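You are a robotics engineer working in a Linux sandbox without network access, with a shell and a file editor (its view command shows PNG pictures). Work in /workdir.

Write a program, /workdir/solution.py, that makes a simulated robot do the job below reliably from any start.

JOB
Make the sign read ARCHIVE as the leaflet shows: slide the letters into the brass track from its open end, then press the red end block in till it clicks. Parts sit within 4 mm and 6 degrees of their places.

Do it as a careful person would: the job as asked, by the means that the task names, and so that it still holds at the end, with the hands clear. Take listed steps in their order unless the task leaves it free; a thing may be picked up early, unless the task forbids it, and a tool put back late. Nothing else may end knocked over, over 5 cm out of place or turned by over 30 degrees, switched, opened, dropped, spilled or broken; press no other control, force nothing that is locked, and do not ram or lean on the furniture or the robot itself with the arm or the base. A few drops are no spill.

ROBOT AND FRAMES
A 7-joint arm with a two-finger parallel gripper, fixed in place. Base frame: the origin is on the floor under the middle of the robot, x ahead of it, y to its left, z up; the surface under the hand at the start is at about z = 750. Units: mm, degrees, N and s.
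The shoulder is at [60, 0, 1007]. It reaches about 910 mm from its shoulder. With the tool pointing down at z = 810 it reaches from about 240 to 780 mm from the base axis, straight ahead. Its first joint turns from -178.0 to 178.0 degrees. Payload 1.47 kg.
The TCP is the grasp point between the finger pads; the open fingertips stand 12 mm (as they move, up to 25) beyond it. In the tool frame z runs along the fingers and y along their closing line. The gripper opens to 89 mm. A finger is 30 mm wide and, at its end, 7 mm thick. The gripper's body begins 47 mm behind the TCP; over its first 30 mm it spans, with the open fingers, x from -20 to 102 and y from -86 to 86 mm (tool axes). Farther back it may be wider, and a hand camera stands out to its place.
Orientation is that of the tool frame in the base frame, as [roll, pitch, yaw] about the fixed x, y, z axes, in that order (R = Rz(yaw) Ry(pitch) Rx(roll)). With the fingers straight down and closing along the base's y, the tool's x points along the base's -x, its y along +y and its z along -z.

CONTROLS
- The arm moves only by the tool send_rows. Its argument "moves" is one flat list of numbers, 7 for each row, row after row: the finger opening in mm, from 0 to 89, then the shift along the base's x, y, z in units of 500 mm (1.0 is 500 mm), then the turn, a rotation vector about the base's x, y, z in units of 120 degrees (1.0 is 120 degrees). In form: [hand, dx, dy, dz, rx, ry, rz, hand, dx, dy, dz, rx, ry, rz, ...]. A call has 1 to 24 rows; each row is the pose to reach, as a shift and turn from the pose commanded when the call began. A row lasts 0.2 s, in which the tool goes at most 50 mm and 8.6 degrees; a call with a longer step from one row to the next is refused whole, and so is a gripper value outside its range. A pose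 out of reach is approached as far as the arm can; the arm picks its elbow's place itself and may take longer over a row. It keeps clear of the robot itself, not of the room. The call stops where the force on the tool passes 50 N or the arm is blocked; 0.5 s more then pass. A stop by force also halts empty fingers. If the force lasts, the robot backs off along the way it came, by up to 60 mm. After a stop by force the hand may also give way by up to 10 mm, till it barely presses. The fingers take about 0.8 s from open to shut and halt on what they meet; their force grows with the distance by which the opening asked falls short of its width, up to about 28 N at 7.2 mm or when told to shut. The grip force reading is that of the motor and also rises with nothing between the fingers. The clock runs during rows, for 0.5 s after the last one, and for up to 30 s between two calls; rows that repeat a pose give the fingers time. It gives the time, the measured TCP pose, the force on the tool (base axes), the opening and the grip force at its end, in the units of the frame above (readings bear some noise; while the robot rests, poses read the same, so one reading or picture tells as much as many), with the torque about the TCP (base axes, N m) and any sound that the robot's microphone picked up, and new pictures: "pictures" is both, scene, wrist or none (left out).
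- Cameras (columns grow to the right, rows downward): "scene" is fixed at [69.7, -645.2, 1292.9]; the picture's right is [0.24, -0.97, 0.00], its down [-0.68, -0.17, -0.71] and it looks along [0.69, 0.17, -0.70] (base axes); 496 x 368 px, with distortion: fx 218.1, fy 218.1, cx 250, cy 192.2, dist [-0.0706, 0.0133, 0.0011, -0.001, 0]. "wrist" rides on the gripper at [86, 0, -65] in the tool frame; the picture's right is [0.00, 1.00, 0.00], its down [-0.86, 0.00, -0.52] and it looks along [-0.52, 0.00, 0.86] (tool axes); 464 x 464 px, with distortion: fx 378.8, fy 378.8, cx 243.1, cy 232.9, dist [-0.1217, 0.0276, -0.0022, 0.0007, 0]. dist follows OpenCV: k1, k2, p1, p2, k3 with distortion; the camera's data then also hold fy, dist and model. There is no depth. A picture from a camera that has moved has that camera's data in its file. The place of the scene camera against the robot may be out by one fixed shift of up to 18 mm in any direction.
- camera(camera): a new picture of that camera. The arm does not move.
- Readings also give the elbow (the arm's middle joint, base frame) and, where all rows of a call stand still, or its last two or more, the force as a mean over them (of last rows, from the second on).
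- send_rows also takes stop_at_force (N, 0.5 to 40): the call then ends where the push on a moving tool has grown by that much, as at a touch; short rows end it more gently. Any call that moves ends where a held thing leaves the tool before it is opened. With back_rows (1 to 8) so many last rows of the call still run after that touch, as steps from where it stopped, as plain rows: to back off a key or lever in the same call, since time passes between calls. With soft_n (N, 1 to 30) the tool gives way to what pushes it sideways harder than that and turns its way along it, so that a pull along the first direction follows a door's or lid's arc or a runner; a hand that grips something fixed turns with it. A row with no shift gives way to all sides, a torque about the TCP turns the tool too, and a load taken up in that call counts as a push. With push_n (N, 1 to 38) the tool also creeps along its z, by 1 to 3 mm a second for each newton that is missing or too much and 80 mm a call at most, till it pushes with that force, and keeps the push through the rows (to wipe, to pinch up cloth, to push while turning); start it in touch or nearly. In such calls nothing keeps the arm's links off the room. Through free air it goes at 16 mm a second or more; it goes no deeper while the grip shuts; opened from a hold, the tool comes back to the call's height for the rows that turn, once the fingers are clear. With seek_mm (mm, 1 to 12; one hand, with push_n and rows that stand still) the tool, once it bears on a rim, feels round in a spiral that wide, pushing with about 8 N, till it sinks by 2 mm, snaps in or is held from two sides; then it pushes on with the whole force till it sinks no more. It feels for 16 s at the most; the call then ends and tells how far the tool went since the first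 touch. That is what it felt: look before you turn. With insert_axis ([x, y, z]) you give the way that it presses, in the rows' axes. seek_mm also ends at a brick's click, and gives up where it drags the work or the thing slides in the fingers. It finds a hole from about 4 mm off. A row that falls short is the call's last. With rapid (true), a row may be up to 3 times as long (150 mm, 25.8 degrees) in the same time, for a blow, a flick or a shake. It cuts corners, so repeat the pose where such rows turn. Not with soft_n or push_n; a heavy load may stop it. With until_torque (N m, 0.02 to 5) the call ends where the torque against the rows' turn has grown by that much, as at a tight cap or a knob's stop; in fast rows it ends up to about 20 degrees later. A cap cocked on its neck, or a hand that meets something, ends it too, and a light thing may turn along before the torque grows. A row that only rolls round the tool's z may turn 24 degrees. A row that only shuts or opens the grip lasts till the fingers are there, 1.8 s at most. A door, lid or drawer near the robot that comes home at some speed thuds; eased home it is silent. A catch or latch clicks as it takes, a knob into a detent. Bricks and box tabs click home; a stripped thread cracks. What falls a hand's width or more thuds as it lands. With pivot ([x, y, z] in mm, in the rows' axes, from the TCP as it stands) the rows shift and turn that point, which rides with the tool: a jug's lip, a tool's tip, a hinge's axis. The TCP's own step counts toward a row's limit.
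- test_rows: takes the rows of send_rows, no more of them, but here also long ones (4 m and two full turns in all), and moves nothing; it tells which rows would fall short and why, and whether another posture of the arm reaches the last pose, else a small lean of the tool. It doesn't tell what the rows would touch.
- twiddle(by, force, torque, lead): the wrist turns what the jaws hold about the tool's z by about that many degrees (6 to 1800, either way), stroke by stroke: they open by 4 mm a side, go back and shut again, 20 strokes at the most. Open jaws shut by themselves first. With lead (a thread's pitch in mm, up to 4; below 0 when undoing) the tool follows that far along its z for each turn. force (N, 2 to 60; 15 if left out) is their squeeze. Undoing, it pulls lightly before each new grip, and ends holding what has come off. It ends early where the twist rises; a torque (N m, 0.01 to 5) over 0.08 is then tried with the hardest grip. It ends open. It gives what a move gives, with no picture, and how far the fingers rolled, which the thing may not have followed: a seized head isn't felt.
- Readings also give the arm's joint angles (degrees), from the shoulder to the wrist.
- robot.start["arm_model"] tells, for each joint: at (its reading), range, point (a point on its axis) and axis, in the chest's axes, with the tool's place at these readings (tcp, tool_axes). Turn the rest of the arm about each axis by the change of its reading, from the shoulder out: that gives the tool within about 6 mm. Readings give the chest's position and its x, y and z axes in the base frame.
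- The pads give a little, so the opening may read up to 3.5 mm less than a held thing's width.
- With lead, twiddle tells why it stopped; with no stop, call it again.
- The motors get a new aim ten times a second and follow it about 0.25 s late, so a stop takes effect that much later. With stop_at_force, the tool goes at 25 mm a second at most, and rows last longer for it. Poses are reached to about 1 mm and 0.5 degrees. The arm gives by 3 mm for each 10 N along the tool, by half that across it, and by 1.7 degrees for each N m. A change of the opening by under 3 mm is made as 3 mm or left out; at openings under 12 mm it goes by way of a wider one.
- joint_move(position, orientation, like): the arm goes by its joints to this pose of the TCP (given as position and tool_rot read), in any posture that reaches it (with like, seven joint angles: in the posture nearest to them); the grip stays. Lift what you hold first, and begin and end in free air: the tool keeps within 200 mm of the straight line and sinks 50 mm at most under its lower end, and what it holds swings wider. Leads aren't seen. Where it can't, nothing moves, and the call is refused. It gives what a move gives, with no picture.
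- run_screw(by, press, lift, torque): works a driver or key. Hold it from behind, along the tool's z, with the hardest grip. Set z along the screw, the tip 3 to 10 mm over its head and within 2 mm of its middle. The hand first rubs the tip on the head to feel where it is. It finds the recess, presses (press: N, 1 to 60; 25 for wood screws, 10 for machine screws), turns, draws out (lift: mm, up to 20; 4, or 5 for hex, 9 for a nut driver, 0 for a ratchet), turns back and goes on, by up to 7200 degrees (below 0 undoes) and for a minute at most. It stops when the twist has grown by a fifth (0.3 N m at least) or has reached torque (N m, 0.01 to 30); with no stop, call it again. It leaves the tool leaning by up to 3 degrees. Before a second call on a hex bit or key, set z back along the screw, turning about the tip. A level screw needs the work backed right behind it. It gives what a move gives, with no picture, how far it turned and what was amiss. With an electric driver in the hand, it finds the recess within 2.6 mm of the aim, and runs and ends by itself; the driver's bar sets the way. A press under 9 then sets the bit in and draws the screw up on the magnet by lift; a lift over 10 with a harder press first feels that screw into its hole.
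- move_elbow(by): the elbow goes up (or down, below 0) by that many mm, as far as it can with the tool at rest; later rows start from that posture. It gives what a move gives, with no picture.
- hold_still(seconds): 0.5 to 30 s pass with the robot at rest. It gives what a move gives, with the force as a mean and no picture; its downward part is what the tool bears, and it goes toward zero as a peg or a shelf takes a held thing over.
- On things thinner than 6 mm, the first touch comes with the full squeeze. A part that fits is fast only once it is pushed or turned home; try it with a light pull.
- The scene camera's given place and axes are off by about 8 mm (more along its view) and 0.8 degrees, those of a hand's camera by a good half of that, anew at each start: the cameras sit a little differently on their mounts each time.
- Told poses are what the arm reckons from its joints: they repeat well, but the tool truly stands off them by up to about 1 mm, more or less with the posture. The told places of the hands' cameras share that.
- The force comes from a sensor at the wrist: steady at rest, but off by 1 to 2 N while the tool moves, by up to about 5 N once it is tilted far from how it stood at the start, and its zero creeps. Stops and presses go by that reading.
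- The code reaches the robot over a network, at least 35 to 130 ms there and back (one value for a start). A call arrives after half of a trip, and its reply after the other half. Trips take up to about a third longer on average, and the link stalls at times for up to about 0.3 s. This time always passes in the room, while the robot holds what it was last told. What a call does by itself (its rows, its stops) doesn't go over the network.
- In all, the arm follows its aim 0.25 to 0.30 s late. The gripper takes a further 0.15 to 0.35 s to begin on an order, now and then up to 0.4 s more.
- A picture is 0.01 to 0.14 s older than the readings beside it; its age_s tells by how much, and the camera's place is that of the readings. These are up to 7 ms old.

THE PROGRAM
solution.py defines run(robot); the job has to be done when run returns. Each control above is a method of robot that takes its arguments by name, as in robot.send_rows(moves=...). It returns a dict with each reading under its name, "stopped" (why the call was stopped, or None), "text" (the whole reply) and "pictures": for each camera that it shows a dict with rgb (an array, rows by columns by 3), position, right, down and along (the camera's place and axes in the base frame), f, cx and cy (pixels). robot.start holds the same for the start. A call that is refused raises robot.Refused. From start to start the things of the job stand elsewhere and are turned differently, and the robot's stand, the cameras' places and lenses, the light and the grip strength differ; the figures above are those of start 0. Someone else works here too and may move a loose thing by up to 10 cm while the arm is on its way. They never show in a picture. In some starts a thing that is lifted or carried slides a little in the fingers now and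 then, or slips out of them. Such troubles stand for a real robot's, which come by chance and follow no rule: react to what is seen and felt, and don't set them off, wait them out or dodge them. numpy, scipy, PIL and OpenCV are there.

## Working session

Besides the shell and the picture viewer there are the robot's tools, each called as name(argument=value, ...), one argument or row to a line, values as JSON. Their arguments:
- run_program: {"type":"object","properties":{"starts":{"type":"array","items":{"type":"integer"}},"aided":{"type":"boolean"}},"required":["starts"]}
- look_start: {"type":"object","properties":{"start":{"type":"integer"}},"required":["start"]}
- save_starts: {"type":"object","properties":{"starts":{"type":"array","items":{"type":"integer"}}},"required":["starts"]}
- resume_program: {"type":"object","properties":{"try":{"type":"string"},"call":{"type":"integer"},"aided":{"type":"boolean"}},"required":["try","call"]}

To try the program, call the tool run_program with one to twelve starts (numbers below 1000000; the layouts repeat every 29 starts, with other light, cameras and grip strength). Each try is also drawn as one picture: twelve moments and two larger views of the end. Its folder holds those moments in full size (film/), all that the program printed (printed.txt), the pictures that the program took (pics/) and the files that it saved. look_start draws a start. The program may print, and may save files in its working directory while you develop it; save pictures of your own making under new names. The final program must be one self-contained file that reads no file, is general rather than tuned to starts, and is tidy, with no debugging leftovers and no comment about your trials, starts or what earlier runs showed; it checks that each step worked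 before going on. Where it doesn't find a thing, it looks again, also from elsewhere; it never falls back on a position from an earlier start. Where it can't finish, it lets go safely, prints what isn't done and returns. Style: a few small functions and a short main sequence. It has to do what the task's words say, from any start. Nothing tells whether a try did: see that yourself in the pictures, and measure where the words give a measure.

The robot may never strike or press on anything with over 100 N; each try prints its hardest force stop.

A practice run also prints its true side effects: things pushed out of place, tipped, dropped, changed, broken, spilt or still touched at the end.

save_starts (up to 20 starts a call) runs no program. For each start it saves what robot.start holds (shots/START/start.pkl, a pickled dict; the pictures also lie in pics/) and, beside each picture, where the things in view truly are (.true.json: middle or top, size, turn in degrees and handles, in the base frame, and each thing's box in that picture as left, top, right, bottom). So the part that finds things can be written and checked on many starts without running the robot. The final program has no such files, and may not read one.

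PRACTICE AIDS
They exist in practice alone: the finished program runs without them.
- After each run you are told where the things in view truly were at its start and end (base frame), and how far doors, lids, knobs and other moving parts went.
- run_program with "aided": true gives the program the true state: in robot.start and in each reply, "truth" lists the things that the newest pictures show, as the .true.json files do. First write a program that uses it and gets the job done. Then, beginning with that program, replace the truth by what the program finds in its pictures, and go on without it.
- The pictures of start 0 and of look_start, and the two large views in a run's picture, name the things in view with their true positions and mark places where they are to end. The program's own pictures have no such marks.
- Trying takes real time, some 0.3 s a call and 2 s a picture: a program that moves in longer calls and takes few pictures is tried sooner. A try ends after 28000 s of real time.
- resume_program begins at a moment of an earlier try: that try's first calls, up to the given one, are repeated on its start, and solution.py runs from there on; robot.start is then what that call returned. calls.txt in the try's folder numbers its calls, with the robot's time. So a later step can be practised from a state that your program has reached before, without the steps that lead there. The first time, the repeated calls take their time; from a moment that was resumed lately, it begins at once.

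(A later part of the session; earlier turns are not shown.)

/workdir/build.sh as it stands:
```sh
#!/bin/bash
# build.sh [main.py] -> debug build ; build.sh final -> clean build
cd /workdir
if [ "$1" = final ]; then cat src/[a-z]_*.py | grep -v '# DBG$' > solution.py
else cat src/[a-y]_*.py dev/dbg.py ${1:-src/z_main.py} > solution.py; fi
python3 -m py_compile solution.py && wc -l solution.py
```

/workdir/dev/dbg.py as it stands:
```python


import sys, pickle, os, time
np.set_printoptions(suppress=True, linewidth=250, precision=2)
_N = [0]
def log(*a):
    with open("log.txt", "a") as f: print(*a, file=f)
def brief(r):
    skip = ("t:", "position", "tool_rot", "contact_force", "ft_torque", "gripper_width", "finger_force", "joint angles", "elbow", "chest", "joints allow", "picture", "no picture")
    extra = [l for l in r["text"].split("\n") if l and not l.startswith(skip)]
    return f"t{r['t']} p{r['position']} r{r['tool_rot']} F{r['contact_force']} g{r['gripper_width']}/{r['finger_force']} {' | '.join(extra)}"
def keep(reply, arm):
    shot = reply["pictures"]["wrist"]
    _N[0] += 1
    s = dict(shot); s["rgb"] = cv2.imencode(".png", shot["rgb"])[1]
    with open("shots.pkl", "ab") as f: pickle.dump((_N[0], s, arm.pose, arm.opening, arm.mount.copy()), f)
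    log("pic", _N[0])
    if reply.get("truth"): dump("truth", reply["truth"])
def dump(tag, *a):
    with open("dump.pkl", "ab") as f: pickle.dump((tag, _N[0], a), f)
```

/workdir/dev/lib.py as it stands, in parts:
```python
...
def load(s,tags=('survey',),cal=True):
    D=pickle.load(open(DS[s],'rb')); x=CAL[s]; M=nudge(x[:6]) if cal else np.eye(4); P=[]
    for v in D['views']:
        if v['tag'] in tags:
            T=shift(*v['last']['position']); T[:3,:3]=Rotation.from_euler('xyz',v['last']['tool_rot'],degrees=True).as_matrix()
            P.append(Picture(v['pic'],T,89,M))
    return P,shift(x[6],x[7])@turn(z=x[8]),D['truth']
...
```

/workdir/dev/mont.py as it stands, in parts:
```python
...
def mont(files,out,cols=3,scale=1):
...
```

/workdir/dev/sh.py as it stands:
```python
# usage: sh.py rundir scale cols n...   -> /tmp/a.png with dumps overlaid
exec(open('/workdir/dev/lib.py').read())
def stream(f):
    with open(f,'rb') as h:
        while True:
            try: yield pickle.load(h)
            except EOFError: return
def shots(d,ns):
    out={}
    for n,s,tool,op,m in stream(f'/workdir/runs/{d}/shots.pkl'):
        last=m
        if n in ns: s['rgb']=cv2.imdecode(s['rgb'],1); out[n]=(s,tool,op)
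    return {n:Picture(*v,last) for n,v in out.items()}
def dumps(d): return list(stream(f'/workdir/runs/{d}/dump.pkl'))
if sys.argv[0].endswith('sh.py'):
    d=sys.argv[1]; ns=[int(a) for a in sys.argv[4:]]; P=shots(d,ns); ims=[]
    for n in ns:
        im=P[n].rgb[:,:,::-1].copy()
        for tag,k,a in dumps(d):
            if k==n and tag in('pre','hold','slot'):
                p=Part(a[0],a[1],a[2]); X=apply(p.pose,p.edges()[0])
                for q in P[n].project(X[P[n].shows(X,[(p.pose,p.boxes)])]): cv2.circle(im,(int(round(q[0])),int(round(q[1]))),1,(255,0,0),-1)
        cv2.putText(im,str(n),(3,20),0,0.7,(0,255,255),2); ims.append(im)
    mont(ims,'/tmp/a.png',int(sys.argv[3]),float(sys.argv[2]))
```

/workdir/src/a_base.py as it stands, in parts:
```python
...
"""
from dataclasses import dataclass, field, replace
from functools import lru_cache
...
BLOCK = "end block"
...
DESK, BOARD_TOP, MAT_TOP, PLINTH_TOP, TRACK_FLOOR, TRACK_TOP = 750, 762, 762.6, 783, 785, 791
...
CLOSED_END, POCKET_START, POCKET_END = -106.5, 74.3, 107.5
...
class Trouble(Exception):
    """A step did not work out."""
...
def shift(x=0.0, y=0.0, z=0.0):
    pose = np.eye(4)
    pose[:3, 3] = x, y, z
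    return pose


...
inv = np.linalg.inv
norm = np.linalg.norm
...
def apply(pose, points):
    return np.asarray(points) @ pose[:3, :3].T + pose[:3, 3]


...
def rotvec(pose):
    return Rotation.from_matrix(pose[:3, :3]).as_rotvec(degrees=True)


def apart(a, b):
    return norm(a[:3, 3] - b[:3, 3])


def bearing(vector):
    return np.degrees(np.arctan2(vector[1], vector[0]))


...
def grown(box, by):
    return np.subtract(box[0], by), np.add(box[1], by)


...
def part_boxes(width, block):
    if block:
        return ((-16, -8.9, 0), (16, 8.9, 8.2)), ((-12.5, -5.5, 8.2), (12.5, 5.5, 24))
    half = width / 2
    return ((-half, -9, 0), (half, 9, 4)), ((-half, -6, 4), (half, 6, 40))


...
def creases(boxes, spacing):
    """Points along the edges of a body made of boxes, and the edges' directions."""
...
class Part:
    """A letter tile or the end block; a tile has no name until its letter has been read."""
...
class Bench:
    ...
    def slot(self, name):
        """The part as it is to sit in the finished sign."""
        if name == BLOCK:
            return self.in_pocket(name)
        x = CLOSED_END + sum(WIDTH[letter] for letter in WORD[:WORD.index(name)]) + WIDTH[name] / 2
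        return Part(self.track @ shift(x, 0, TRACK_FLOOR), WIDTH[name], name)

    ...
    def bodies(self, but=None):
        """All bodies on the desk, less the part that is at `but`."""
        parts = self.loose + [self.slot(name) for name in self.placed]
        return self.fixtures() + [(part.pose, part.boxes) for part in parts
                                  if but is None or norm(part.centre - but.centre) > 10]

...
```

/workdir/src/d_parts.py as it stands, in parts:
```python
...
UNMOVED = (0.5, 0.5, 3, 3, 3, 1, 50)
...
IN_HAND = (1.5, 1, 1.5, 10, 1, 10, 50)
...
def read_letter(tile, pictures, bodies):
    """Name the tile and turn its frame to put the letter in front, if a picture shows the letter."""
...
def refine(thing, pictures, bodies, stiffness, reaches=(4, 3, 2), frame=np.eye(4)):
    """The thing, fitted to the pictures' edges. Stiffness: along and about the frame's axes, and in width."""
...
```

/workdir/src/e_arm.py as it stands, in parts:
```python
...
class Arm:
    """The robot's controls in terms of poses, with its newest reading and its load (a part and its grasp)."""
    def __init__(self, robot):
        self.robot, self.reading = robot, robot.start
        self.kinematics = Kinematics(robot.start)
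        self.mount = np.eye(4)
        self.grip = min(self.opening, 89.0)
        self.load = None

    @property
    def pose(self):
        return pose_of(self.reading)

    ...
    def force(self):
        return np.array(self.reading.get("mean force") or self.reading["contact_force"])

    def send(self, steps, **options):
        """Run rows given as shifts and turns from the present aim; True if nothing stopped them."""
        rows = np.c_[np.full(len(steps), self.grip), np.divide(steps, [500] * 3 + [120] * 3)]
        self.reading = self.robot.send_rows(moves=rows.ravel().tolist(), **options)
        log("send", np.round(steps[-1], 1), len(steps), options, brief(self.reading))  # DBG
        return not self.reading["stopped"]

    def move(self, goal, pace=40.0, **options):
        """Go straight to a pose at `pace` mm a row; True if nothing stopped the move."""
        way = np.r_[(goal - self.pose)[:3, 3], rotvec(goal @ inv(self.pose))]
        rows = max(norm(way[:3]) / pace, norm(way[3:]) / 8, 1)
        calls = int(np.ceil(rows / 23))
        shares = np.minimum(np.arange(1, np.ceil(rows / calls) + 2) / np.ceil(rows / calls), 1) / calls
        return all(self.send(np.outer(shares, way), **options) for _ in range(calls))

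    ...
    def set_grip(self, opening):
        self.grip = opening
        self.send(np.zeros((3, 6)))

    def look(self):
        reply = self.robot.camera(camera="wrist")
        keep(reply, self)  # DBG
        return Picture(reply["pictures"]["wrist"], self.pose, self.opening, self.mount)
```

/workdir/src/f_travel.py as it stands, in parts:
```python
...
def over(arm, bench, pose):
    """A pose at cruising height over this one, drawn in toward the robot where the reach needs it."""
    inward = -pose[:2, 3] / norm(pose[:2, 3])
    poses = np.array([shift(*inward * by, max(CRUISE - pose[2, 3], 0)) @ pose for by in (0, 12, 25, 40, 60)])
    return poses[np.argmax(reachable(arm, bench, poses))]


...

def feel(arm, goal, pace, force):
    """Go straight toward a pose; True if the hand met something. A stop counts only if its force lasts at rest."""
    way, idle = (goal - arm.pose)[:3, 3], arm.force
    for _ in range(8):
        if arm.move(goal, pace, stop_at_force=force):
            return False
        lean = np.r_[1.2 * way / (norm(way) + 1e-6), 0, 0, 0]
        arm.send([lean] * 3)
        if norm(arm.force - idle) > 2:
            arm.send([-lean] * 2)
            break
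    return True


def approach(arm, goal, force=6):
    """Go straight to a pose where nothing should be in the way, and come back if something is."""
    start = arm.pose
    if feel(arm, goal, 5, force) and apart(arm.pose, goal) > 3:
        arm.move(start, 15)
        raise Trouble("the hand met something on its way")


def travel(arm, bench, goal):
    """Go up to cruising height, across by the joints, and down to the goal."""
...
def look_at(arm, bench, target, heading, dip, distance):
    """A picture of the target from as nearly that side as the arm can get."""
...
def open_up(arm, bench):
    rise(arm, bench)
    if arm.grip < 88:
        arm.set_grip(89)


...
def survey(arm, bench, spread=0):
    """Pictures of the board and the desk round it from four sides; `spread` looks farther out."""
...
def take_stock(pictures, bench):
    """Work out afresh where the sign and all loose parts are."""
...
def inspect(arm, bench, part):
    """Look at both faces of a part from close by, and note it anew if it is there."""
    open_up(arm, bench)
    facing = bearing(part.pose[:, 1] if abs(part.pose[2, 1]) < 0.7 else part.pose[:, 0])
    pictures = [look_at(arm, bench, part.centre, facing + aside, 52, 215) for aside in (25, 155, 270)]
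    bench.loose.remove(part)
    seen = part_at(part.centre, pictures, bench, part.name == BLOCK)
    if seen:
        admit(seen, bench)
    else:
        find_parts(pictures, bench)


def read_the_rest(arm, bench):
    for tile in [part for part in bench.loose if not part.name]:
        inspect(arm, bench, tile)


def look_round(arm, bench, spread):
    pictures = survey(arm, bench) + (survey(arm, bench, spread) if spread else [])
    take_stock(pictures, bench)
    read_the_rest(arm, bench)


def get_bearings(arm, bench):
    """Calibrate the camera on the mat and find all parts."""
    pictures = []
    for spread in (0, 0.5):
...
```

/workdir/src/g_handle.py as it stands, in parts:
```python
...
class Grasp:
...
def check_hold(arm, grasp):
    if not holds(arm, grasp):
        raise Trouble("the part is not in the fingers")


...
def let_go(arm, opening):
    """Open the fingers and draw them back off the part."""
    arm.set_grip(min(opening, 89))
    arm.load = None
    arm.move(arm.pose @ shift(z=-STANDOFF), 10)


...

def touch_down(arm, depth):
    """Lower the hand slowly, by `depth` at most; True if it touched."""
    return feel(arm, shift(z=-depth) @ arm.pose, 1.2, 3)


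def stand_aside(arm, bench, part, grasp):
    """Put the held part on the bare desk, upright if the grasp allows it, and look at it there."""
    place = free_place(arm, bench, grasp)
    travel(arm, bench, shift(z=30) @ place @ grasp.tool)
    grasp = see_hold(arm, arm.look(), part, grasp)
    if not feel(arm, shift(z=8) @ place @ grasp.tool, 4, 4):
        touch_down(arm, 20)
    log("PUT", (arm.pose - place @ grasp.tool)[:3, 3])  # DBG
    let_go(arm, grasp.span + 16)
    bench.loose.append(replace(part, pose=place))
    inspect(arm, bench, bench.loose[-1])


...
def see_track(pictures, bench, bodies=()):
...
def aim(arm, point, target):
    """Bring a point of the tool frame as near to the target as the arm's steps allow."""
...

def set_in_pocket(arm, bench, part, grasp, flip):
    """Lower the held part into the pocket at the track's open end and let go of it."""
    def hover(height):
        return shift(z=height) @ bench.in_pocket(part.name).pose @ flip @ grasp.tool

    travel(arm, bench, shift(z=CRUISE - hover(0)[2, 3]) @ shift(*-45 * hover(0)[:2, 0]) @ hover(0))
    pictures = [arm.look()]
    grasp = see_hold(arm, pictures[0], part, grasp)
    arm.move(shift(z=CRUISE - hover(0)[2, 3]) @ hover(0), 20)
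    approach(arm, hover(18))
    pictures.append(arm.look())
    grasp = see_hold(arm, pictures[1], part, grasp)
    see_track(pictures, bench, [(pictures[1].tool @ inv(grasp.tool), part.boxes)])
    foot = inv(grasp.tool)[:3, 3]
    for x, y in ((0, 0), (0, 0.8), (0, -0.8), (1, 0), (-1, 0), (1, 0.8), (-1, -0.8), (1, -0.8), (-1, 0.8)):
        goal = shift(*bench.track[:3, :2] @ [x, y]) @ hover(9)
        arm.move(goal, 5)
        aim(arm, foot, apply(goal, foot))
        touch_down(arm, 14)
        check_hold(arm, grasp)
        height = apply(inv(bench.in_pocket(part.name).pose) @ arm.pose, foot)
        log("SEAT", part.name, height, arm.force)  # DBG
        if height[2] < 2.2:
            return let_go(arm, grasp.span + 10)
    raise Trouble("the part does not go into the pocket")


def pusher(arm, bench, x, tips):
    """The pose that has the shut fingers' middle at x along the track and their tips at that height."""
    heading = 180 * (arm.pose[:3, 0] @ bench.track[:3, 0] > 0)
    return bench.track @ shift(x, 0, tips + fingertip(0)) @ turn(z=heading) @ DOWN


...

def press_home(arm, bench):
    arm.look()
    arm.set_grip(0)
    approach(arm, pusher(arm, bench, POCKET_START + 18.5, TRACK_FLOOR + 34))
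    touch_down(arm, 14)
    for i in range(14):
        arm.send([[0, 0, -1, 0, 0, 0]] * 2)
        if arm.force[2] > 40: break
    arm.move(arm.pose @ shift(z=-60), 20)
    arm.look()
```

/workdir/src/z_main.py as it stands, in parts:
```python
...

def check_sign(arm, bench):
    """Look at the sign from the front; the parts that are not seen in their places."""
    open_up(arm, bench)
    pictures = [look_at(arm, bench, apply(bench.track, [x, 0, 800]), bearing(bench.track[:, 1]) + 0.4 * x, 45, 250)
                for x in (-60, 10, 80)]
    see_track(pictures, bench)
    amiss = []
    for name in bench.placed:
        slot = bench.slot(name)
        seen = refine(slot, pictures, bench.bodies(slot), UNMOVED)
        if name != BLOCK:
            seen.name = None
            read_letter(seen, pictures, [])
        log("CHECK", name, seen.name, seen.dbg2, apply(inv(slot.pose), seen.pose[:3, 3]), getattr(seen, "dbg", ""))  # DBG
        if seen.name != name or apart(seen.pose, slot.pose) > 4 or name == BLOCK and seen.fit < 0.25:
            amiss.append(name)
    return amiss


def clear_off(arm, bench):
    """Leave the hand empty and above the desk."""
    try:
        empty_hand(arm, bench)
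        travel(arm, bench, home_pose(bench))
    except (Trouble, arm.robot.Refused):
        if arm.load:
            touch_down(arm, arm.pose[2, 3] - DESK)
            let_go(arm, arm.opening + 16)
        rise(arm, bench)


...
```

```bash
cd /workdir/runs && sed -n '/^STEP end/,$p' 011_start3/log.txt | grep -E "^(GRASP|PUT|HOLD|TRACK|SEAT|CHECK|REFUSED)" | cut -c1-130; sed -n '/^SEAT end/,$p' 011_start3/log.txt | grep "^send \[ 0  0 -1" | sed 's/.* p\[/[/; s/ r\[[^]]*\]//' | cut -c1-150; echo; sed -n '/^STEP V/,$p' 011_start14/log.txt | grep -E "^(GRASP|PUT|HOLD|TRACK|SEAT|SLID|TROUB|REFUSED)" | cut -c1-110
```

```text
GRASP end block 255 span 24 open 46 tool in part [ 0.    0.    1.    0.   -1.    0.    0.   24.93 12.  ] lean [ 12.  11. 101.]
HOLD True [0.66 0.32 0.71] 1.02 [ 0.12 -0.54 -1.01] 2.3
HOLD False [0.55 0.47 0.68] 1.0 [-0.71 -0.08 -0.31] 1.2
PUT [-0.3  -0.28  0.79]
GRASP end block 197 span 32 open 54 tool in part [-1.    0.    0.   -0.   -1.   -0.    0.   24.71 15.  ] lean [14. 66. 24.]
REFUSED it found no way there; nothing moved [-82.   5. -14. 124.  19.  51.  83.] [-110.   47.    1.   75.   39.  112. -144.] [  6
HOLD False [0.51 0.48 0.62] 0.82 [0.02 0.42 0.23] 0.2
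HOLD True [0.68 0.59 0.62] 0.99 [-1.64  0.35  1.43] 4.5
PUT [ 0.35 -0.13 -2.39]
GRASP end block 30 span 11.0 open 33.0 tool in part [ 0.    1.    0.    0.    0.   -1.   -0.    0.   38.95] lean [2. 0. 0.]
HOLD True [0.35 0.7  0.55] 1.0 [-0.74 -0.59 -0.02] -0.4
HOLD True [0.4  0.64 0.39] 0.9 [-0.92 -0.34 -0.34] -0.2
TRACK [0.73 0.71 0.  ] [90.08  0.41 -0.  ] [0.   0.   0.24]
SEAT end block [ 0.66 -0.26  3.31] [-1.7 -2.4 -1.1]
SEAT end block [0.17 1.16 5.81] [-1.6 -2.   0.6]
SEAT end block [ 0.46 -0.19  1.72] [-0.8 -2.4 -0.3]
TRACK [0.85 0.57 0.  ] [90.28  1.01 -0.  ] [0.   0.   0.07]
CHECK A A [0.91 0.25 0.52] [ 0.97 -0.29 -0.13] [(0.39, 'R'), (0.89, 'A')]
CHECK R R [0.9  0.28 0.19] [ 0.13 -0.57  0.04] [(0.52, 'E'), (0.91, 'R')]
CHECK C C [0.78 0.24 0.11] [-0.02 -0.46  0.04] [(0.43, 'E'), (0.79, 'C')]
CHECK H None [0.89 0.05 0.38] [-2.65 -0.8   0.13] [(0.17, 'H'), (0.22, 'F')]
CHECK I I [0.9  0.28 0.17] [ 0.17 -0.2  -0.22] [(-0.29, 'R'), (0.82, 'I')]
CHECK V V [0.92 0.3  0.16] [ 0.31 -0.29 -0.02] [(0.19, 'H'), (0.78, 'V')]
CHECK E E [0.91 0.43 0.44] [ 1.05 -0.39  0.04] [(0.65, 'F'), (0.92, 'E')]
CHECK end block end block [0.81 0.4  0.35] [1.18 0.86 0.09] 
[333.8, -436.0, 834.6] F[0.3, -0.4, 2.0] g0.0/22.3 
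[333.8, -436.0, 834.6] F[-0.3, 0.3, 4.2] g0.0/21.2 
[333.9, -436.1, 834.5] F[-0.8, 1.2, 6.1] g0.0/22.1 
[333.9, -436.2, 834.5] F[-1.4, 2.0, 7.9] g0.0/21.4 
[333.9, -436.3, 834.5] F[-1.8, 2.8, 9.6] g0.0/22.4 
[333.9, -436.2, 834.5] F[-1.4, 2.3, 10.8] g0.0/21.9 
[333.9, -436.3, 834.4] F[-1.7, 2.9, 12.4] g0.0/21.9 
[334.0, -436.6, 834.3] F[-2.3, 3.7, 14.2] g0.0/22.3 
[334.1, -436.7, 834.3] F[-2.7, 4.4, 16.0] g0.0/22.2 
[334.1, -436.8, 834.2] F[-3.2, 5.1, 17.9] g0.0/21.3 
[334.2, -436.9, 834.2] F[-3.8, 5.8, 19.5] g0.0/22.2 
[334.3, -437.1, 834.1] F[-4.3, 6.4, 21.2] g0.0/22.0 
[334.3, -437.2, 834.3] F[-4.7, 6.9, 22.9] g0.0/21.8 
[334.4, -437.3, 834.2] F[-4.0, 6.6, 24.0] g0.0/21.9 

GRASP V 29 span 12 open 34 tool in part [ 0.  1.  0.  0.  0. -1. -0.  0. 43.] lean [0. 0. 0.]
HOLD True [0.6  0.79 0.66] 1.18 [-0.72 -0.11  0.08] 1.2
HOLD False [0.6  0.79 0.65] 1.18 [-0.48 -0.12 -0.17] 1.1
HOLD True [0.65 0.77 0.63] 1.16 [-0.28 -0.29  0.18] 1.2
TRACK [0.77 0.65 0.  ] [90.26  0.57 -0.  ] [0.   0.   0.35]
SEAT V [-0.16  0.03  0.66] [ 0.  -0.2  0.4]
SLID V True 1.3
GRASP E 29 span 12 open 34 tool in part [ 0.  1.  0.  0.  0. -1. -0.  0. 43.] lean [0. 0. 0.]
HOLD True [0.5  0.77 0.57] 1.13 [ 0.26 -0.18  0.18] 1.0
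HOLD False [0.5  0.77 0.57] 1.13 [ 0.26 -0.18  0.18] 1.0
HOLD True [0.48 0.77 0.62] 1.12 [-0.78 -0.54  0.87] 1.1
HOLD False [0.48 0.76 0.6 ] 1.12 [-0.19 -0.55  0.22] 0.9
TRACK [0.77 0.67 0.  ] [89.93  0.54 -0.  ] [0.   0.   0.48]
SEAT E [ 0.02 -0.27 -0.  ] [-0.1 -0.1  0.7]
SLID E True 1.5
GRASP end block 43 span 11.0 open 33.0 tool in part [ 0.    1.    0.   -0.17  0.   -0.98  5.37  0.   42.48] le
HOLD True [0.52 0.65 0.47] 0.95 [-0.28  0.46  0.18] 2.2
HOLD False [0.51 0.65 0.46] 0.95 [-0.13  0.46  0.18] -0.5
HOLD True [0.49 0.59 0.56] 0.92 [-0.09  0.02  0.04] -0.3
HOLD False [0.49 0.59 0.56] 0.92 [-0.09  0.02  0.04] -0.3
TRACK [0.66 0.8  0.  ] [90.01  0.13 -0.  ] [ 0.    0.   -0.01]
SEAT end block [-0.73 -0.52  2.49] [-0.38 -3.05  2.06]
SEAT end block [0.27 0.89 7.82] [-0.6 -0.6  1.2]
SEAT end block [-0.09 -0.75  8.02] [ 0.  -1.1  1.1]
SEAT end block [0.83 0.04 7.72] [0.3 0.  2.4]
SEAT end block [-1.36  0.74  8.23] [-2.2 -2.3  1. ]
SEAT end block [1.75 1.24 7.62] [0.4 0.  0.8]
SEAT end block [-0.72 -1.09  8.33] [ 0.3 -2.7  0.8]
SEAT end block [ 0.41 -0.25  7.42] [ 0.4 -0.3  0.9]
SEAT end block [-1.    1.31  8.23] [-1.7 -1.5  1.4]
TROUBLE end block the part does not go into the pocket
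HOLD True [0.49 0.79 0.32] 1.08 [0.4  0.89 0.33] -0.0
PUT [-0.06 -0.28 -0.48]
TROUBLE end block the part is not in sight
GRASP end block 30 span 11.0 open 33.0 tool in part [ 0.    1.    0.    0.    0.   -1.   -0.    0.   38.95] le
HOLD False [0.27 0.56 0.49] 0.8 [-0.76  0.56 -0.37] 0.1
HOLD True [0.36 0.65 0.48] 0.87 [-1.83  0.54  1.03] 5.9
TROUBLE end block the hand met something on its way
HOLD False [0.26 0.76 0.56] 1.05 [-0.98 -0.66 -0.23] -0.5
HOLD True [0.32 0.83 0.64] 1.14 [-1.68 -0.68  0.31] 3.0
PUT [-0.16  1.19  0.01]
GRASP end block 30 span 11.0 open 33.0 tool in part [ 0.    1.    0.    0.    0.   -1.   -0.    0.   38.95] le
HOLD True [0.27 0.73 0.58] 1.01 [-0.65  1.05  0.03] 2.8
HOLD False [0.17 0.66 0.61] 0.92 [-0.61  1.04 -0.18] -0.3
TROUBLE end block the hand met something on its way
HOLD True [0.23 0.78 0.59] 1.05 [-1.11 -0.56  0.91] 4.4
HOLD False [0.14 0.75 0.59] 1.03 [-0.1  -0.56 -0.32] 0.4
PUT [-0.49 -0.41 -0.11]
```

```bash
cd /workdir/runs && grep -ihE "click|sound|thud" 01*/log.txt | cut -c1-250 | head; grep -B7 -A7 -m1 "^SEAT end" 011_start14/log.txt | sed 's/ r\[[^]]*\]//; s/mean force.*//; s/{.stop_at_force.:/{/' | cut -c1-140;  grep -A9 -m1 "^TROUBLE end" 011_start14/log.txt | sed 's/ r\[[^]]*\]//; s/mean force.*//' | cut -c1-140 | head -4; grep -B12 -m1 "^SEAT end" 011_start14/log.txt | grep ^pic;  grep -A3 "^SEAT end" 011_start3/log.txt | grep ^pic; grep ^pic 011_start3/log.txt | tail -1; grep -B8 "TROUBLE end block the hand" 011_start14/log.txt | grep ^pic
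```

```text
send [ 0.   0.  -1.2  0.   0.   0. ] 3 {} t658.4 p[267.4, -500.2, 830.2] F[-1.1, -2.2, 2.0] g11.9/25.9 
send [-0.1 -0.8 -7.5  0.1 -0.   0.1] 8 { 3} t659.6 p[267.3, -500.3, 830.0] F[0.1, -0.9, 0.8] g11.9/25.8 stopped in row 3: the force on the t
send [ 0.   0.  -1.2  0.   0.   0. ] 3 {} t660.8 p[267.4, -500.1, 830.1] F[-0.9, -2.2, 2.1] g11.9/25.7 
send [-0.1 -0.9 -7.4  0.1 -0.  -0. ] 8 { 3} t662.1 p[267.4, -500.2, 829.8] F[-0.1, -0.9, 0.8] g11.9/25.5 stopped in row 3: the force on the 
send [ 0.   0.  -1.2  0.   0.   0. ] 3 {} t663.4 p[267.3, -500.0, 829.8] F[0.3, -2.4, 2.3] g11.9/25.7 
send [ 0.  -1.  -7.1  0.1 -0.  -0. ] 7 { 3} t664.5 p[267.3, -499.9, 829.8] F[0.8, -3.2, 0.9] g11.9/25.9 stopped in row 3: the force on the t
send [ 0.   0.  -1.2  0.   0.   0. ] 3 {} t665.8 p[267.4, -500.0, 829.7] F[-0.3, -3.0, 2.2] g11.9/26.1 
SEAT end block [-0.73 -0.52  2.49] [-0.38 -3.05  2.06]
send [ 0.7 -1.3  6.5 -0.1  0.4  0. ] 3 {} t667.0 p[268.1, -499.8, 831.5] F[-0.7, -0.3, -5.3] g11.9/25.9 
send [ 0.3 -1.7  4.7  0.   0.   0. ] 2 {} t668.1 p[269.2, -501.3, 836.7] F[1.7, 1.7, -6.2] g11.9/25.8 
send [-0.6 -0.1 -0.4  0.   0.   0. ] 2 {} t669.1 p[268.0, -502.0, 836.8] F[0.8, 0.7, -6.1] g11.9/25.6 
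send [ 0.2  0.3 -0.3  0.   0.   0. ] 2 {} t670.2 p[268.1, -502.0, 836.8] F[0.4, 0.3, -5.7] g11.9/25.5 
send [ 0.1  0.3 -0.3  0.   0.   0. ] 2 {} t671.2 p[268.1, -501.9, 836.8] F[0.4, 0.1, -5.9] g11.9/25.9 
send [  0.   0. -14.   0.   0.   0.] 13 { 3} t673.0 p[268.6, -502.4, 835.1] F[-0.4, -0.4, 0.6] g11.9/26.5 stopped in row 6: the force on the
send [ 0.   0.  -1.2  0.   0.   0. ] 3 {} t674.3 p[268.1, -501.9, 835.0] F[-0.9, -1.4, 2.6] g11.9/25.7 
TROUBLE end block the part does not go into the pocket
send [ 0.   0.  59.6 -0.  -0.  -0. ] 4 {} t718.3 p[269.8, -500.4, 895.4] F[0.4, 0.1, 0.0] g11.9/25.6 
swing [-82.   7.  -1. 121. -12.  54. 104.] dq 3.0 t719.8 p[84.5, -475.3, 895.2] F[0.1, -0.1, 0.2] g11.9/25.7 
send [  0.3  -0.3 -73.    0.2   0.2  -0.2] 16 {'stop_at_force': 6} t723.6 p[85.3, -475.5, 821.6] F[0.2, 0.0, 0.1] g11.9/25.5 
pic 60
pic 64
pic 117
pic 158
```

```bash
cd /workdir && t=$(grep "^send \[ 0  0 -1" runs/011_start3/log.txt | tail -1 | sed 's/.* t\([0-9.]*\) p.*/\1/'); grep " $t s" runs/011_start3/calls.txt; cat > dev/x4.py <<'E'
def run(robot):
    arm=Arm(robot); arm.grip=0
    for i in range(14):
        arm.send([[0, 0, -1, 0, 0, 0]] * 2)
        r=arm.reading; print(r['position'][2], r['contact_force'], r['stopped'], r.get('sound'), 'click' in r['text'])
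        if 'click' in r['text']: print(list(r), r['text'][-300:])
        if arm.force[2] > 44: break
    arm.move(arm.pose @ shift(z=-40), 10)
    arm.look()
E
./build.sh dev/x4.py; cd dev; python3 sh.py 011_start3 0.8 3 59 61 64
```

```text
416 734.6 s send_rows
1319 solution.py
```

View /tmp/a.png

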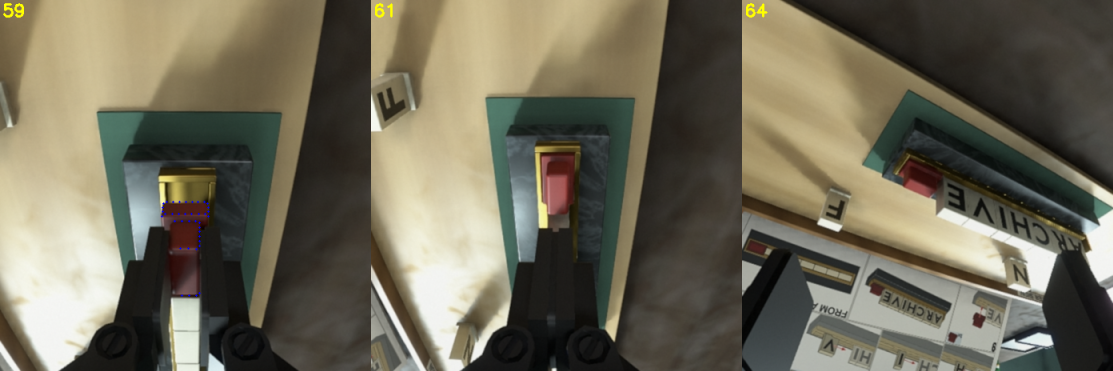

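resume_program(
  try="011_start3",
  call=416,
)

```text
start 3: the program ran to its end; ended at 750 s after 16 calls; force stops 0; side effects: none; picture: runs/012_start3/film.png
truly, at the start (base frame, mm): letter a tile middle [522.0, -430.0, 782.0], turned -154.0 degrees; letter r tile middle [272.0, -482.0, 782.0], turned -61.0 degrees; letter c tile middle [419.0, -209.0, 770.0], turned 12.0 degrees; letter h tile middle [177.0, -563.0, 770.0], turned -177.0 degrees; letter i tile middle [424.0, -431.0, 782.0], turned 35.0 degrees; letter v tile middle [463.0, -173.0, 770.0], turned -32.0 degrees; letter e tile middle [550.0, -286.0, 782.0], turned -73.0 degrees; end block middle [327.0, -575.0, 770.0], turned 31.0 degrees; sign base middle [398.0, -370.0, 785.0], turned -135.0 degrees; letter n tile middle [545.0, -361.0, 782.0], turned -135.0 degrees; sign parts board middle [435.0, -407.0, 764.0], turned -135.0 degrees
truly, at the end (base frame, mm): letter h tile middle [406.0, -364.0, 805.0], turned -134.0 degrees; end block middle [336.0, -436.0, 797.0], turned 46.0 degrees; sign base middle [399.0, -371.0, 785.0], turned -134.0 degrees; letter f tile middle [372.0, -534.0, 782.0], turned -135.0 degrees; sign parts board middle [435.0, -407.0, 764.0], turned -135.0 degrees; letter n tile middle [545.0, -361.0, 782.0], turned -135.0 degrees; sign leaflet middle [586.0, -579.0, 883.0], turned -138.0 degrees; white-clipped folder middle [213.0, -842.0, 763.0], turned -143.0 degrees; white-clipped folder cover middle [199.0, -846.0, 766.0], turned to -0.0 degrees (shut 0.0, open 182.0)
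truly, parts that move: white-clipped folder cover turns from 0 (shut) to 182 (open) degrees: -0 at the start, -0 to -0 on the way, -0 at the end
833.6 [-4.1, 6.8, 25.1] None None False
833.6 [-4.0, 6.5, 24.8] None None False
833.3 [-5.0, 8.5, 27.2] None None False
833.2 [-5.4, 9.0, 29.2] None None False
832.9 [-4.6, 8.1, 30.1] None None False
832.9 [-5.0, 8.9, 31.9] None None False
833.1 [-4.4, 8.0, 32.9] None None False
833.1 [-4.7, 8.7, 34.6] None None False
833.1 [-5.5, 9.8, 36.5] None None False
832.9 [-6.1, 10.7, 38.3] None None False
832.9 [-5.4, 9.7, 39.3] None None False
832.9 [-5.8, 10.5, 40.9] None None False
832.9 [-6.4, 11.4, 42.7] None None False
833.1 [-6.8, 12.2, 44.6] None None False
```

```bash
cd /workdir/dev && cat > t10.py <<'E'
exec(open('sh.py').read())
P=shots('011_start3',[62,63,64]); D=dumps('011_start3')
B=[a for t,n,a in D if t=='stock'][0][1]
tr=[a for t,n,a in D if t=='truth'][-1][0]
for t in (tr['things'] if isinstance(tr,dict) else tr):
    if 'block' in t['name'] or 'base' in t['name'] or 'leaf' in t['name']: print(t)
if isinstance(tr,dict): print({k:v for k,v in tr.items() if k!='things'})
mont([np.ascontiguousarray(P[64].rgb[::-1,::-1,::-1][:200,60:400])],'/tmp/a.png',1,3)
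E
python3 t10.py; python3 -c "
import json;d=json.load(open('/workdir/shots/0/pics/000_scene.true.json'));print({k:v for k,v in d.items() if k!='things'})"; ls ../runs/002_start1/pics ../runs/004_start0/pics | head -30 | tr '\n' ' '
```

```text
{'name': 'end block', 'centre': [335.0, -435.0, 798.0], 'size': [32.0, 18.0, 24.0], 'yaw': 45.0, 'tilt': 0, 'foot_top_z': [786.0, 810.0]}
{'name': 'sign base', 'centre': [399.0, -370.0, 785.0], 'size': [229.0, 60.0, 44.0], 'yaw': -135.0, 'tilt': 0, 'foot_top_z': [763.0, 807.0]}
{'name': 'sign leaflet', 'centre': [586.0, -579.0, 883.0], 'size': [420.0, 193.0, 265.0], 'yaw': -138.0, 'tilt': 0, 'foot_top_z': [750.0, 1015.0]}
{'time_s': 0.0}
../runs/002_start1/pics: 000_scene.json 000_scene.png 000_wrist.json 000_wrist.png  ../runs/004_start0/pics: 000_scene.json 000_scene.png 000_wrist.json 000_wrist.png 001_wrist.json 001_wrist.png 002_wrist.json 002_wrist.png 003_wrist.json 003_wrist.png 005_wrist.json 005_wrist.png 006_wrist.json 006_wrist.png 007_wrist.json 007_wrist.png 008_wrist.json 008_wrist.png 010_wrist.json 010_wrist.png 011_wrist.json 011_wrist.png 012_wrist.json 
```

View /tmp/a.png

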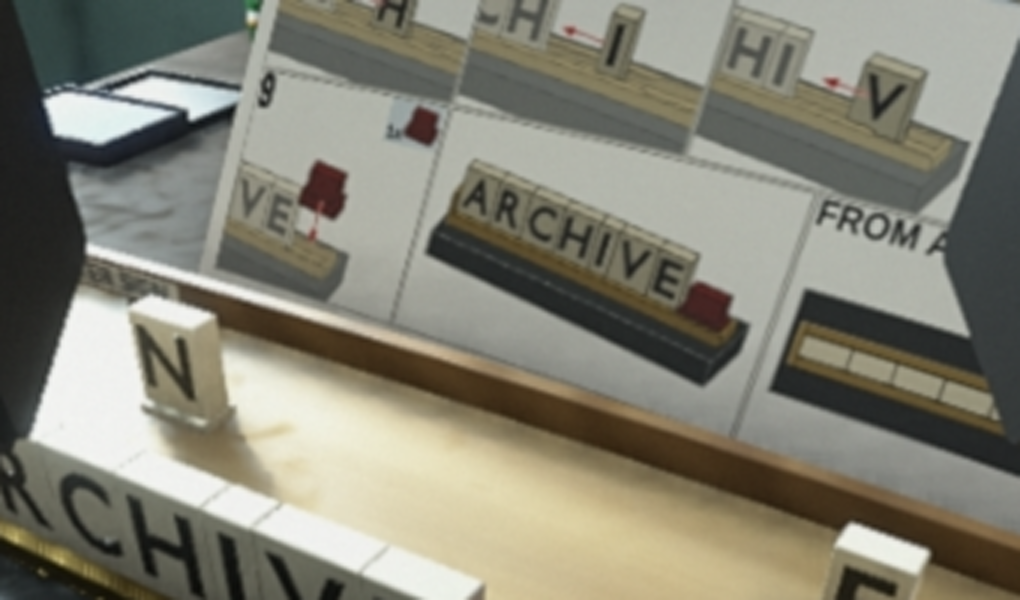

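```bash
cd /workdir; head -5 runs/012_start3/log.txt | cut -c1-250; cat runs/01*/log.txt | grep -E "^(send|swing)" | sed 's/.*g[0-9.]*\/[0-9.]* //; s/mean force: \[[^]]*\]//; s/row [0-9]*/row N/' | sort | uniq -c | sort -rn | cut -c1-260 | head; grep -n -B1 -A3 "^SEAT end" runs/011_start3/log.txt | tail -5 | cut -c1-120; grep -E " 70[0-9]\.[0-9] s| 71[0-9]\.[0-9] s" runs/011_start3/calls.txt | tr '\n' ' '
```

```text
send [ 0  0 -1  0  0  0] 2 {} t734.6 p[335.2, -437.8, 833.6] r[-179.7, 0.2, -134.5] F[-4.1, 6.8, 25.1] g0.0/22.6 
send [ 0  0 -1  0  0  0] 2 {} t735.6 p[335.2, -437.8, 833.6] r[-179.7, 0.1, -134.5] F[-4.0, 6.5, 24.8] g0.0/22.2 
send [ 0  0 -1  0  0  0] 2 {} t736.6 p[335.1, -437.3, 833.3] r[-179.7, 0.1, -134.5] F[-5.0, 8.5, 27.2] g0.0/22.2 heard: snap
send [ 0  0 -1  0  0  0] 2 {} t737.6 p[335.3, -437.6, 833.2] r[-179.7, 0.1, -134.6] F[-5.4, 9.0, 29.2] g0.0/22.2 
send [ 0  0 -1  0  0  0] 2 {} t738.7 p[335.7, -438.1, 832.9] r[-179.6, 0.1, -134.6] F[-4.6, 8.1, 30.1] g0.0/22.3 
   1449 
     98 stopped in row N: the force on the tool changed by as much as was asked; the commanded pose now lies on the row's line, as far along as the tool got
      1 heard: snap
515-send [-0.  -0.   1.2 -0.  -0.  -0. ] 2 {} t705.2 p[333.5, -434.1, 825.8] r[-179.9, 0.3, -134.8] F[-0.8, -2.4, -0.3] 
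516:SEAT end block [ 0.46 -0.19  1.72] [-0.8 -2.4 -0.3]
517-send [0. 0. 0. 0. 0. 0.] 3 {} t707.0 p[333.4, -433.3, 825.5] r[-179.9, 0.3, -134.7] F[0.1, -0.2, -0.4] g21.3/0.1 mea
518-send [-0.2 -0.1 50.   0.   0.  -0. ] 6 {} t708.8 p[333.0, -433.2, 875.1] r[-179.9, 0.3, -134.8] F[0.0, -0.3, -0.2] g
519-pic 60
389 700.6 s send_rows 390 702.9 s send_rows 391 704.1 s send_rows 392 705.2 s send_rows 393 707.0 s send_rows 394 708.8 s send_rows 395 708.9 s camera 396 710.5 s send_rows 397 712.8 s send_rows 398 715.6 s send_rows 399 716.8 s send_rows 400 718.1 s send_rows 401 719.3 s send_rows 
```

```bash
cd /workdir/dev; grep -B8 "TROUBLE end block the part is not in sight" ../runs/011_start14/log.txt | grep -E "^(cand|PARTS|pic)" | cut -c1-150; cat > t11.py <<'E'
exec(open('sh.py').read())
for d in sys.argv[1:]:
    D=dumps(d); T={n:a[0] for t,n,a in D if t=='truth'}; rows=[]
    H=[(n,a) for t,n,a in D if t=='hold']; tools={n:tool for n,s,tool,op,m in stream(f'/workdir/runs/{d}/shots.pkl')}
    for n,(best,w,name,held) in H:
        tr=T[n]; tr=tr['things'] if isinstance(tr,dict) else tr
        h=Part(held,w,name); b=Part(best,w,name); t=min(tr,key=lambda t:norm(t['centre']-h.centre)); R=tools[n][:3,:3]
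        if norm(t['centre']-h.centre)>30: continue
        e=(t['centre']-h.centre)@R; dt=t['tilt']-np.degrees(np.arccos(min(1,held[2,2]))); rows.append(np.r_[e,dt])
        if norm(e)>2 or abs(dt)>2: print(d,n,name,'true-nominal',e.round(1),'tilt',dt.round(1),'fit',((b.centre-h.centre)@R).round(1),rotvec(inv(tools[n])@best@inv(held)@tools[n])[1].round(1))
    print(d,len(rows),'median',np.median(rows,0),'sd',np.std(rows,0))
E
python3 t11.py 011_start3 011_start14
```

```text
cand [133. 158. 769.] None 14.7 up [-1. -0.  0.] fit [0.02 0.   0.63] 4 2 pale 0.39 
cand [ 45. 163. 798.] None 21.4 up [0.05 0.02 1.  ] fit [0.46 0.23 0.37] 19 2 pale 0.87 [(0.03, 'R'), (0.27, 'F')]
cand [-93.  52. 769.] None 16.1 up [ 0.1   0.99 -0.1 ] fit [0.01 0.4  0.42] 4 6 pale 0.67 
cand [ 32. 160. 785.] None 14.4 up [-1.    0.01  0.02] fit [0.12 0.2  0.47] 5 2 pale 0.86 
cand [-96. -51. 757.] None 14.0 up [-1.    0.01 -0.01] fit [0.18 0.01 0.81] 71 6 pale 0.64 
cand [150.  20. 769.] None 16.3 up [ 0.    1.   -0.07] fit [0.09 0.13 0.24] -60 6 pale 0.62 
PARTS [('N', 31, [474, -431, 782], 1.0), ('F', 22, [301, -605, 782], 1.0)]
011_start3 27 A true-nominal [ 0.1 -0.3  3. ] tilt -0.3 fit [-1.8  0.3  4. ] 1.2
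011_start3 28 A true-nominal [ 2.2 -0.2 -0.8] tilt 0.7 fit [-0.4  0.1  0.4] 0.5
011_start3 33 C true-nominal [ 2.  -0.1  0.4] tilt -0.1 fit [-0.2  0.5  0.4] 1.0
011_start3 53 end block true-nominal [ 1.1 -0.2  1. ] tilt -2.4 fit [-1.6  0.3  1.4] 4.5
011_start3 18 median [ 0.42 -0.06  0.19 -0.12] sd [1.08 0.47 0.85 0.81]
011_start14 64 end block true-nominal [ 2.1  0.5 -0.2] tilt 0.7 fit [0.4 0.9 0.3] -0.0
011_start14 22 median [ 0.83 -0.09  0.08 -0.12] sd [0.69 0.34 0.43 0.73]
```

```bash
cd /workdir && python3 - <<'E'
s=open('src/e_arm.py').read()
s=s.replace('''        self.load = None
''','''        self.load = None
        self.heard_click = False
''').replace('''        return not self.reading["stopped"]

    def move''','''        self.heard_click |= bool(re.search(r"heard:.*(snap|click)", self.reading["text"]))
        return not self.reading["stopped"]

    def move''')
open('src/e_arm.py','w').write(s)
s=open('src/a_base.py').read()
s=s.replace('from dataclasses','import re\nfrom dataclasses')
open('src/a_base.py','w').write(s)

s=open('src/f_travel.py').read()
a=s.index('def feel'); b=s.index('def approach')
s=s[:a]+'''def feel(arm, goal, pace, force):
    """Go straight toward a pose; True if the hand met something. A stop counts only if its force lasts at rest."""
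    way, idle = (goal - arm.pose)[:3, 3], arm.force
    step = np.r_[1.2 * way / (norm(way) + 1e-6), 0, 0, 0]
    for _ in range(8):
        if arm.move(goal, pace, stop_at_force=force):
            return False
        for steps in (1, 2):
            arm.send([step] * 3)
            if norm(arm.force - idle) > 1.8:
                arm.send([-steps * step] * 2)
                return True
    return True


'''+s[b:]
s=s.replace('''def look_round(arm, bench, spread):
    pictures = survey(arm, bench) + (survey(arm, bench, spread) if spread else [])
    take_stock(pictures, bench)
    read_the_rest(arm, bench)
''','''def look_round(arm, bench, spread):
    """Take stock again, with a close look at the last place of each part that has gone missing."""
    before = bench.loose
    take_stock(survey(arm, bench) + (survey(arm, bench, spread) if spread else []), bench)
    read_the_rest(arm, bench)
    for part in before:
        if not any(norm(other.centre - part.centre) < 15 or part.name and other.name == part.name for other in bench.loose):
            inspect(arm, bench, part)
''').replace('''    bench.loose.remove(part)
    seen = part_at''','''    bench.loose = [other for other in bench.loose if other is not part]
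    seen = part_at''')
open('src/f_travel.py','w').write(s)

s=open('src/g_handle.py').read()
s=s.replace('''    bench.loose.append(replace(part, pose=place))
    inspect(arm, bench, bench.loose[-1])
''','''    inspect(arm, bench, replace(part, pose=place))
''')
a=s.index('    foot = inv(grasp.tool)[:3, 3]'); b=s.index('def pusher')
s=s[:a]+'''    find_pocket(arm, bench, hover(0), grasp, 8 if part.name == BLOCK else 3)
    let_go(arm, grasp.span + 10)


'''+s[b:]
s=s.replace('''def set_in_pocket''','''def find_pocket(arm, bench, seated, grasp, force):
    """Lower the held part at spots round the tool's seated pose until its foot sinks below the rim."""
    foot, rim = inv(grasp.tool)[:3, 3], TRACK_TOP - TRACK_FLOOR + 0.8
    for offset in ((0, 0), (0, 0.8), (0, -0.8), (1, 0), (-1, 0), (1, 0.8), (-1, -0.8), (1, -0.8), (-1, 0.8),
                   (2, 0), (-2, 0), (0, 1.6), (0, -1.6), (0, 0)):
        goal = shift(*bench.track[:3, :3] @ [*offset, rim + 3]) @ seated
        arm.move(goal, 5)
        aim(arm, foot, apply(goal, foot))
        touch_down(arm, rim + 8, force)
        check_hold(arm, grasp)
        height = (arm.pose - seated)[2, 3]
        log("SEAT", offset, (apply(arm.pose, foot) - apply(seated, foot)) @ bench.track[:3, :3], arm.force)  # DBG
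        # A foot that holds against a light pull has gone in as well.
        if height < rim - 3.4 or feel(arm, shift(z=4) @ arm.pose, 0.7, 2.5):
            touch_down(arm, 5)
            return
        rim = max(rim, height)
    raise Trouble("the part does not go into the pocket")


def set_in_pocket''')
s=s.replace('''def touch_down(arm, depth):''','''def touch_down(arm, depth, force=3):''').replace("@ arm.pose, 1.2, 3)","@ arm.pose, 1.2, force)")
a=s.index('def press_home')
s=s[:a]+'''def press_home(arm, bench):
    """Press the end block down with the shut fingers, giving way to side forces, until it clicks."""
    above = pusher(arm, bench, POCKET_START + 18.5, TRACK_FLOOR + 36)
    travel(arm, bench, over(arm, bench, above))
    arm.set_grip(0)
    approach(arm, above)
    idle = arm.force
    if touch_down(arm, 16):
        for _ in range(30):
            push = arm.force - idle
            if push[2] > 44 or arm.heard_click:
                break
            arm.send([np.r_[np.clip(0.15 * push[:2], -1, 1), -2 if push[2] < 38 else -1, 0, 0, 0]] * 2)
        if arm.heard_click:
            arm.send([[0, 0, -1.5, 0, 0, 0]] * 3)
    log("PRESSED", arm.heard_click, arm.force - idle, arm.pose[2, 3] - 24.4 - 24 - TRACK_FLOOR)  # DBG
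    arm.send(np.outer(np.arange(1, 13), [0, 0, 4, 0, 0, 0]))
    if not arm.heard_click:
        raise Trouble("the end block did not click")
'''
open('src/g_handle.py','w').write(s)

s=open('src/z_main.py').read()
a=s.index('def check_sign'); b=s.index('def clear_off')
s=s[:a]+'''def is_seen(slot, pictures, bench):
    """Whether the pictures show the part in its place in the sign."""
    if slot.name == BLOCK:
        seen = refine(slot, pictures, bench.bodies(slot), UNMOVED)
        log("CHECK", seen.dbg2, seen.centre - slot.centre)  # DBG
        return seen.fit > 0.2 and apart(seen.pose, slot.pose) < 4
    tiles = [Part(slot.pose @ shift(along), slot.width) for along in (-3, -1.5, 0, 1.5, 3)]
    for tile in tiles:
        read_letter(tile, pictures, [])
    return any(tile.name == slot.name for tile in tiles)


def check_sign(arm, bench):
    """Look at the sign from the front; the parts that are not seen in their places."""
    open_up(arm, bench)
    pictures = [look_at(arm, bench, apply(bench.track, [x, 0, 800]), bearing(bench.track[:, 1]) + 0.4 * x, 45, 250)
                for x in (-60, 10, 80)]
    see_track(pictures, bench)
    return [name for name in bench.placed if not is_seen(bench.slot(name), pictures, bench)]


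'''+s[b:]
open('src/z_main.py','w').write(s)
E
cd dev && cat > t12.py <<'E'
exec(open('sh.py').read())
data=[]
for d in sys.argv[1:]:
    D=dumps(d); T={n:a[0] for t,n,a in D if t=='truth'}
    H=[(t,n,a) for t,n,a in D if t in('hold','pre')]; P=shots(d,[n for t,n,a in H])
    for tag,n,a in H:
        tr=T[n]; tr=tr['things'] if isinstance(tr,dict) else tr
        h=Part(a[3] if tag=='hold' else a[0],a[1],a[2]); t=min(tr,key=lambda t:norm(t['centre']-h.centre))
        if norm(t['centre']-h.centre)<30 and h.upright: data.append((tag,P[n],h,np.array(t['centre'])))
for b in (0,0.15,0.3,0.45):
    def edges(self,spacing=2.5):
        nominal=round(self.width); f,bd=part_boxes(nominal,self.name==BLOCK)
        f=tuple(map(tuple,grown(f,-b))); lo,hi=grown(bd,-b); lo[2]=f[1][2]
        p,d=creases((f,(tuple(lo),tuple(hi))),spacing); return p*[self.width/nominal,1,1],d
    Part.edges=edges
    for tag in('hold','pre'):
      for blk in (0,1):
        r=[]
        for tg,p,h,c in data:
            if tg==tag and (h.name==BLOCK)==blk:
                f=refine(h,[p],[],IN_HAND,(4,3,2,2),p.tool) if tag=='hold' else refine(h,[p],[],UNMOVED,(4,3,2,2))
                r.append(np.r_[(f.centre-c)@p.tool[:3,:3],rotvec(inv(p.tool)@f.pose@inv(h.pose)@p.tool)[1],f.fit])
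        print(b,tag,blk,len(r),np.mean(r,0),np.std(r,0)[:4])
E
python3 t12.py 011_start3 011_start14
```

```text
0 hold 0 29 [-0.83 -0.   -0.23  0.46  0.62] [0.66 0.46 0.68 0.79]
0 hold 1 9 [-0.81 -0.17  0.09 -0.17  0.53] [0.6  0.51 0.38 0.28]
0 pre 0 15 [-0.37 -0.04 -0.04 -0.03  0.73] [0.5  0.45 0.21 0.06]
0 pre 1 4 [-0.58 -0.22  0.17 -0.06  0.72] [0.65 0.49 0.17 0.03]
0.15 hold 0 29 [-0.56  0.07 -0.38  0.    0.  ] [0.91 0.38 0.71 0.  ]
0.15 hold 1 9 [-0.39 -0.25  0.2  -0.    0.  ] [0.95 0.35 0.27 0.  ]
0.15 pre 0 15 [-0.29 -0.04 -0.14 -0.    0.  ] [0.49 0.45 0.19 0.  ]
0.15 pre 1 4 [-0.54 -0.2   0.11 -0.    0.  ] [0.65 0.49 0.16 0.  ]
0.3 hold 0 29 [-0.56  0.07 -0.38  0.    0.  ] [0.91 0.38 0.71 0.  ]
0.3 hold 1 9 [-0.39 -0.25  0.2  -0.    0.  ] [0.95 0.35 0.27 0.  ]
0.3 pre 0 15 [-0.29 -0.04 -0.14 -0.    0.  ] [0.49 0.45 0.19 0.  ]
0.3 pre 1 4 [-0.54 -0.2   0.11 -0.    0.  ] [0.65 0.49 0.16 0.  ]
0.45 hold 0 29 [-0.56  0.07 -0.38  0.    0.  ] [0.91 0.38 0.71 0.  ]
0.45 hold 1 9 [-0.39 -0.25  0.2  -0.    0.  ] [0.95 0.35 0.27 0.  ]
0.45 pre 0 15 [-0.29 -0.04 -0.14 -0.    0.  ] [0.49 0.45 0.19 0.  ]
0.45 pre 1 4 [-0.54 -0.2   0.11 -0.    0.  ] [0.65 0.49 0.16 0.  ]
```

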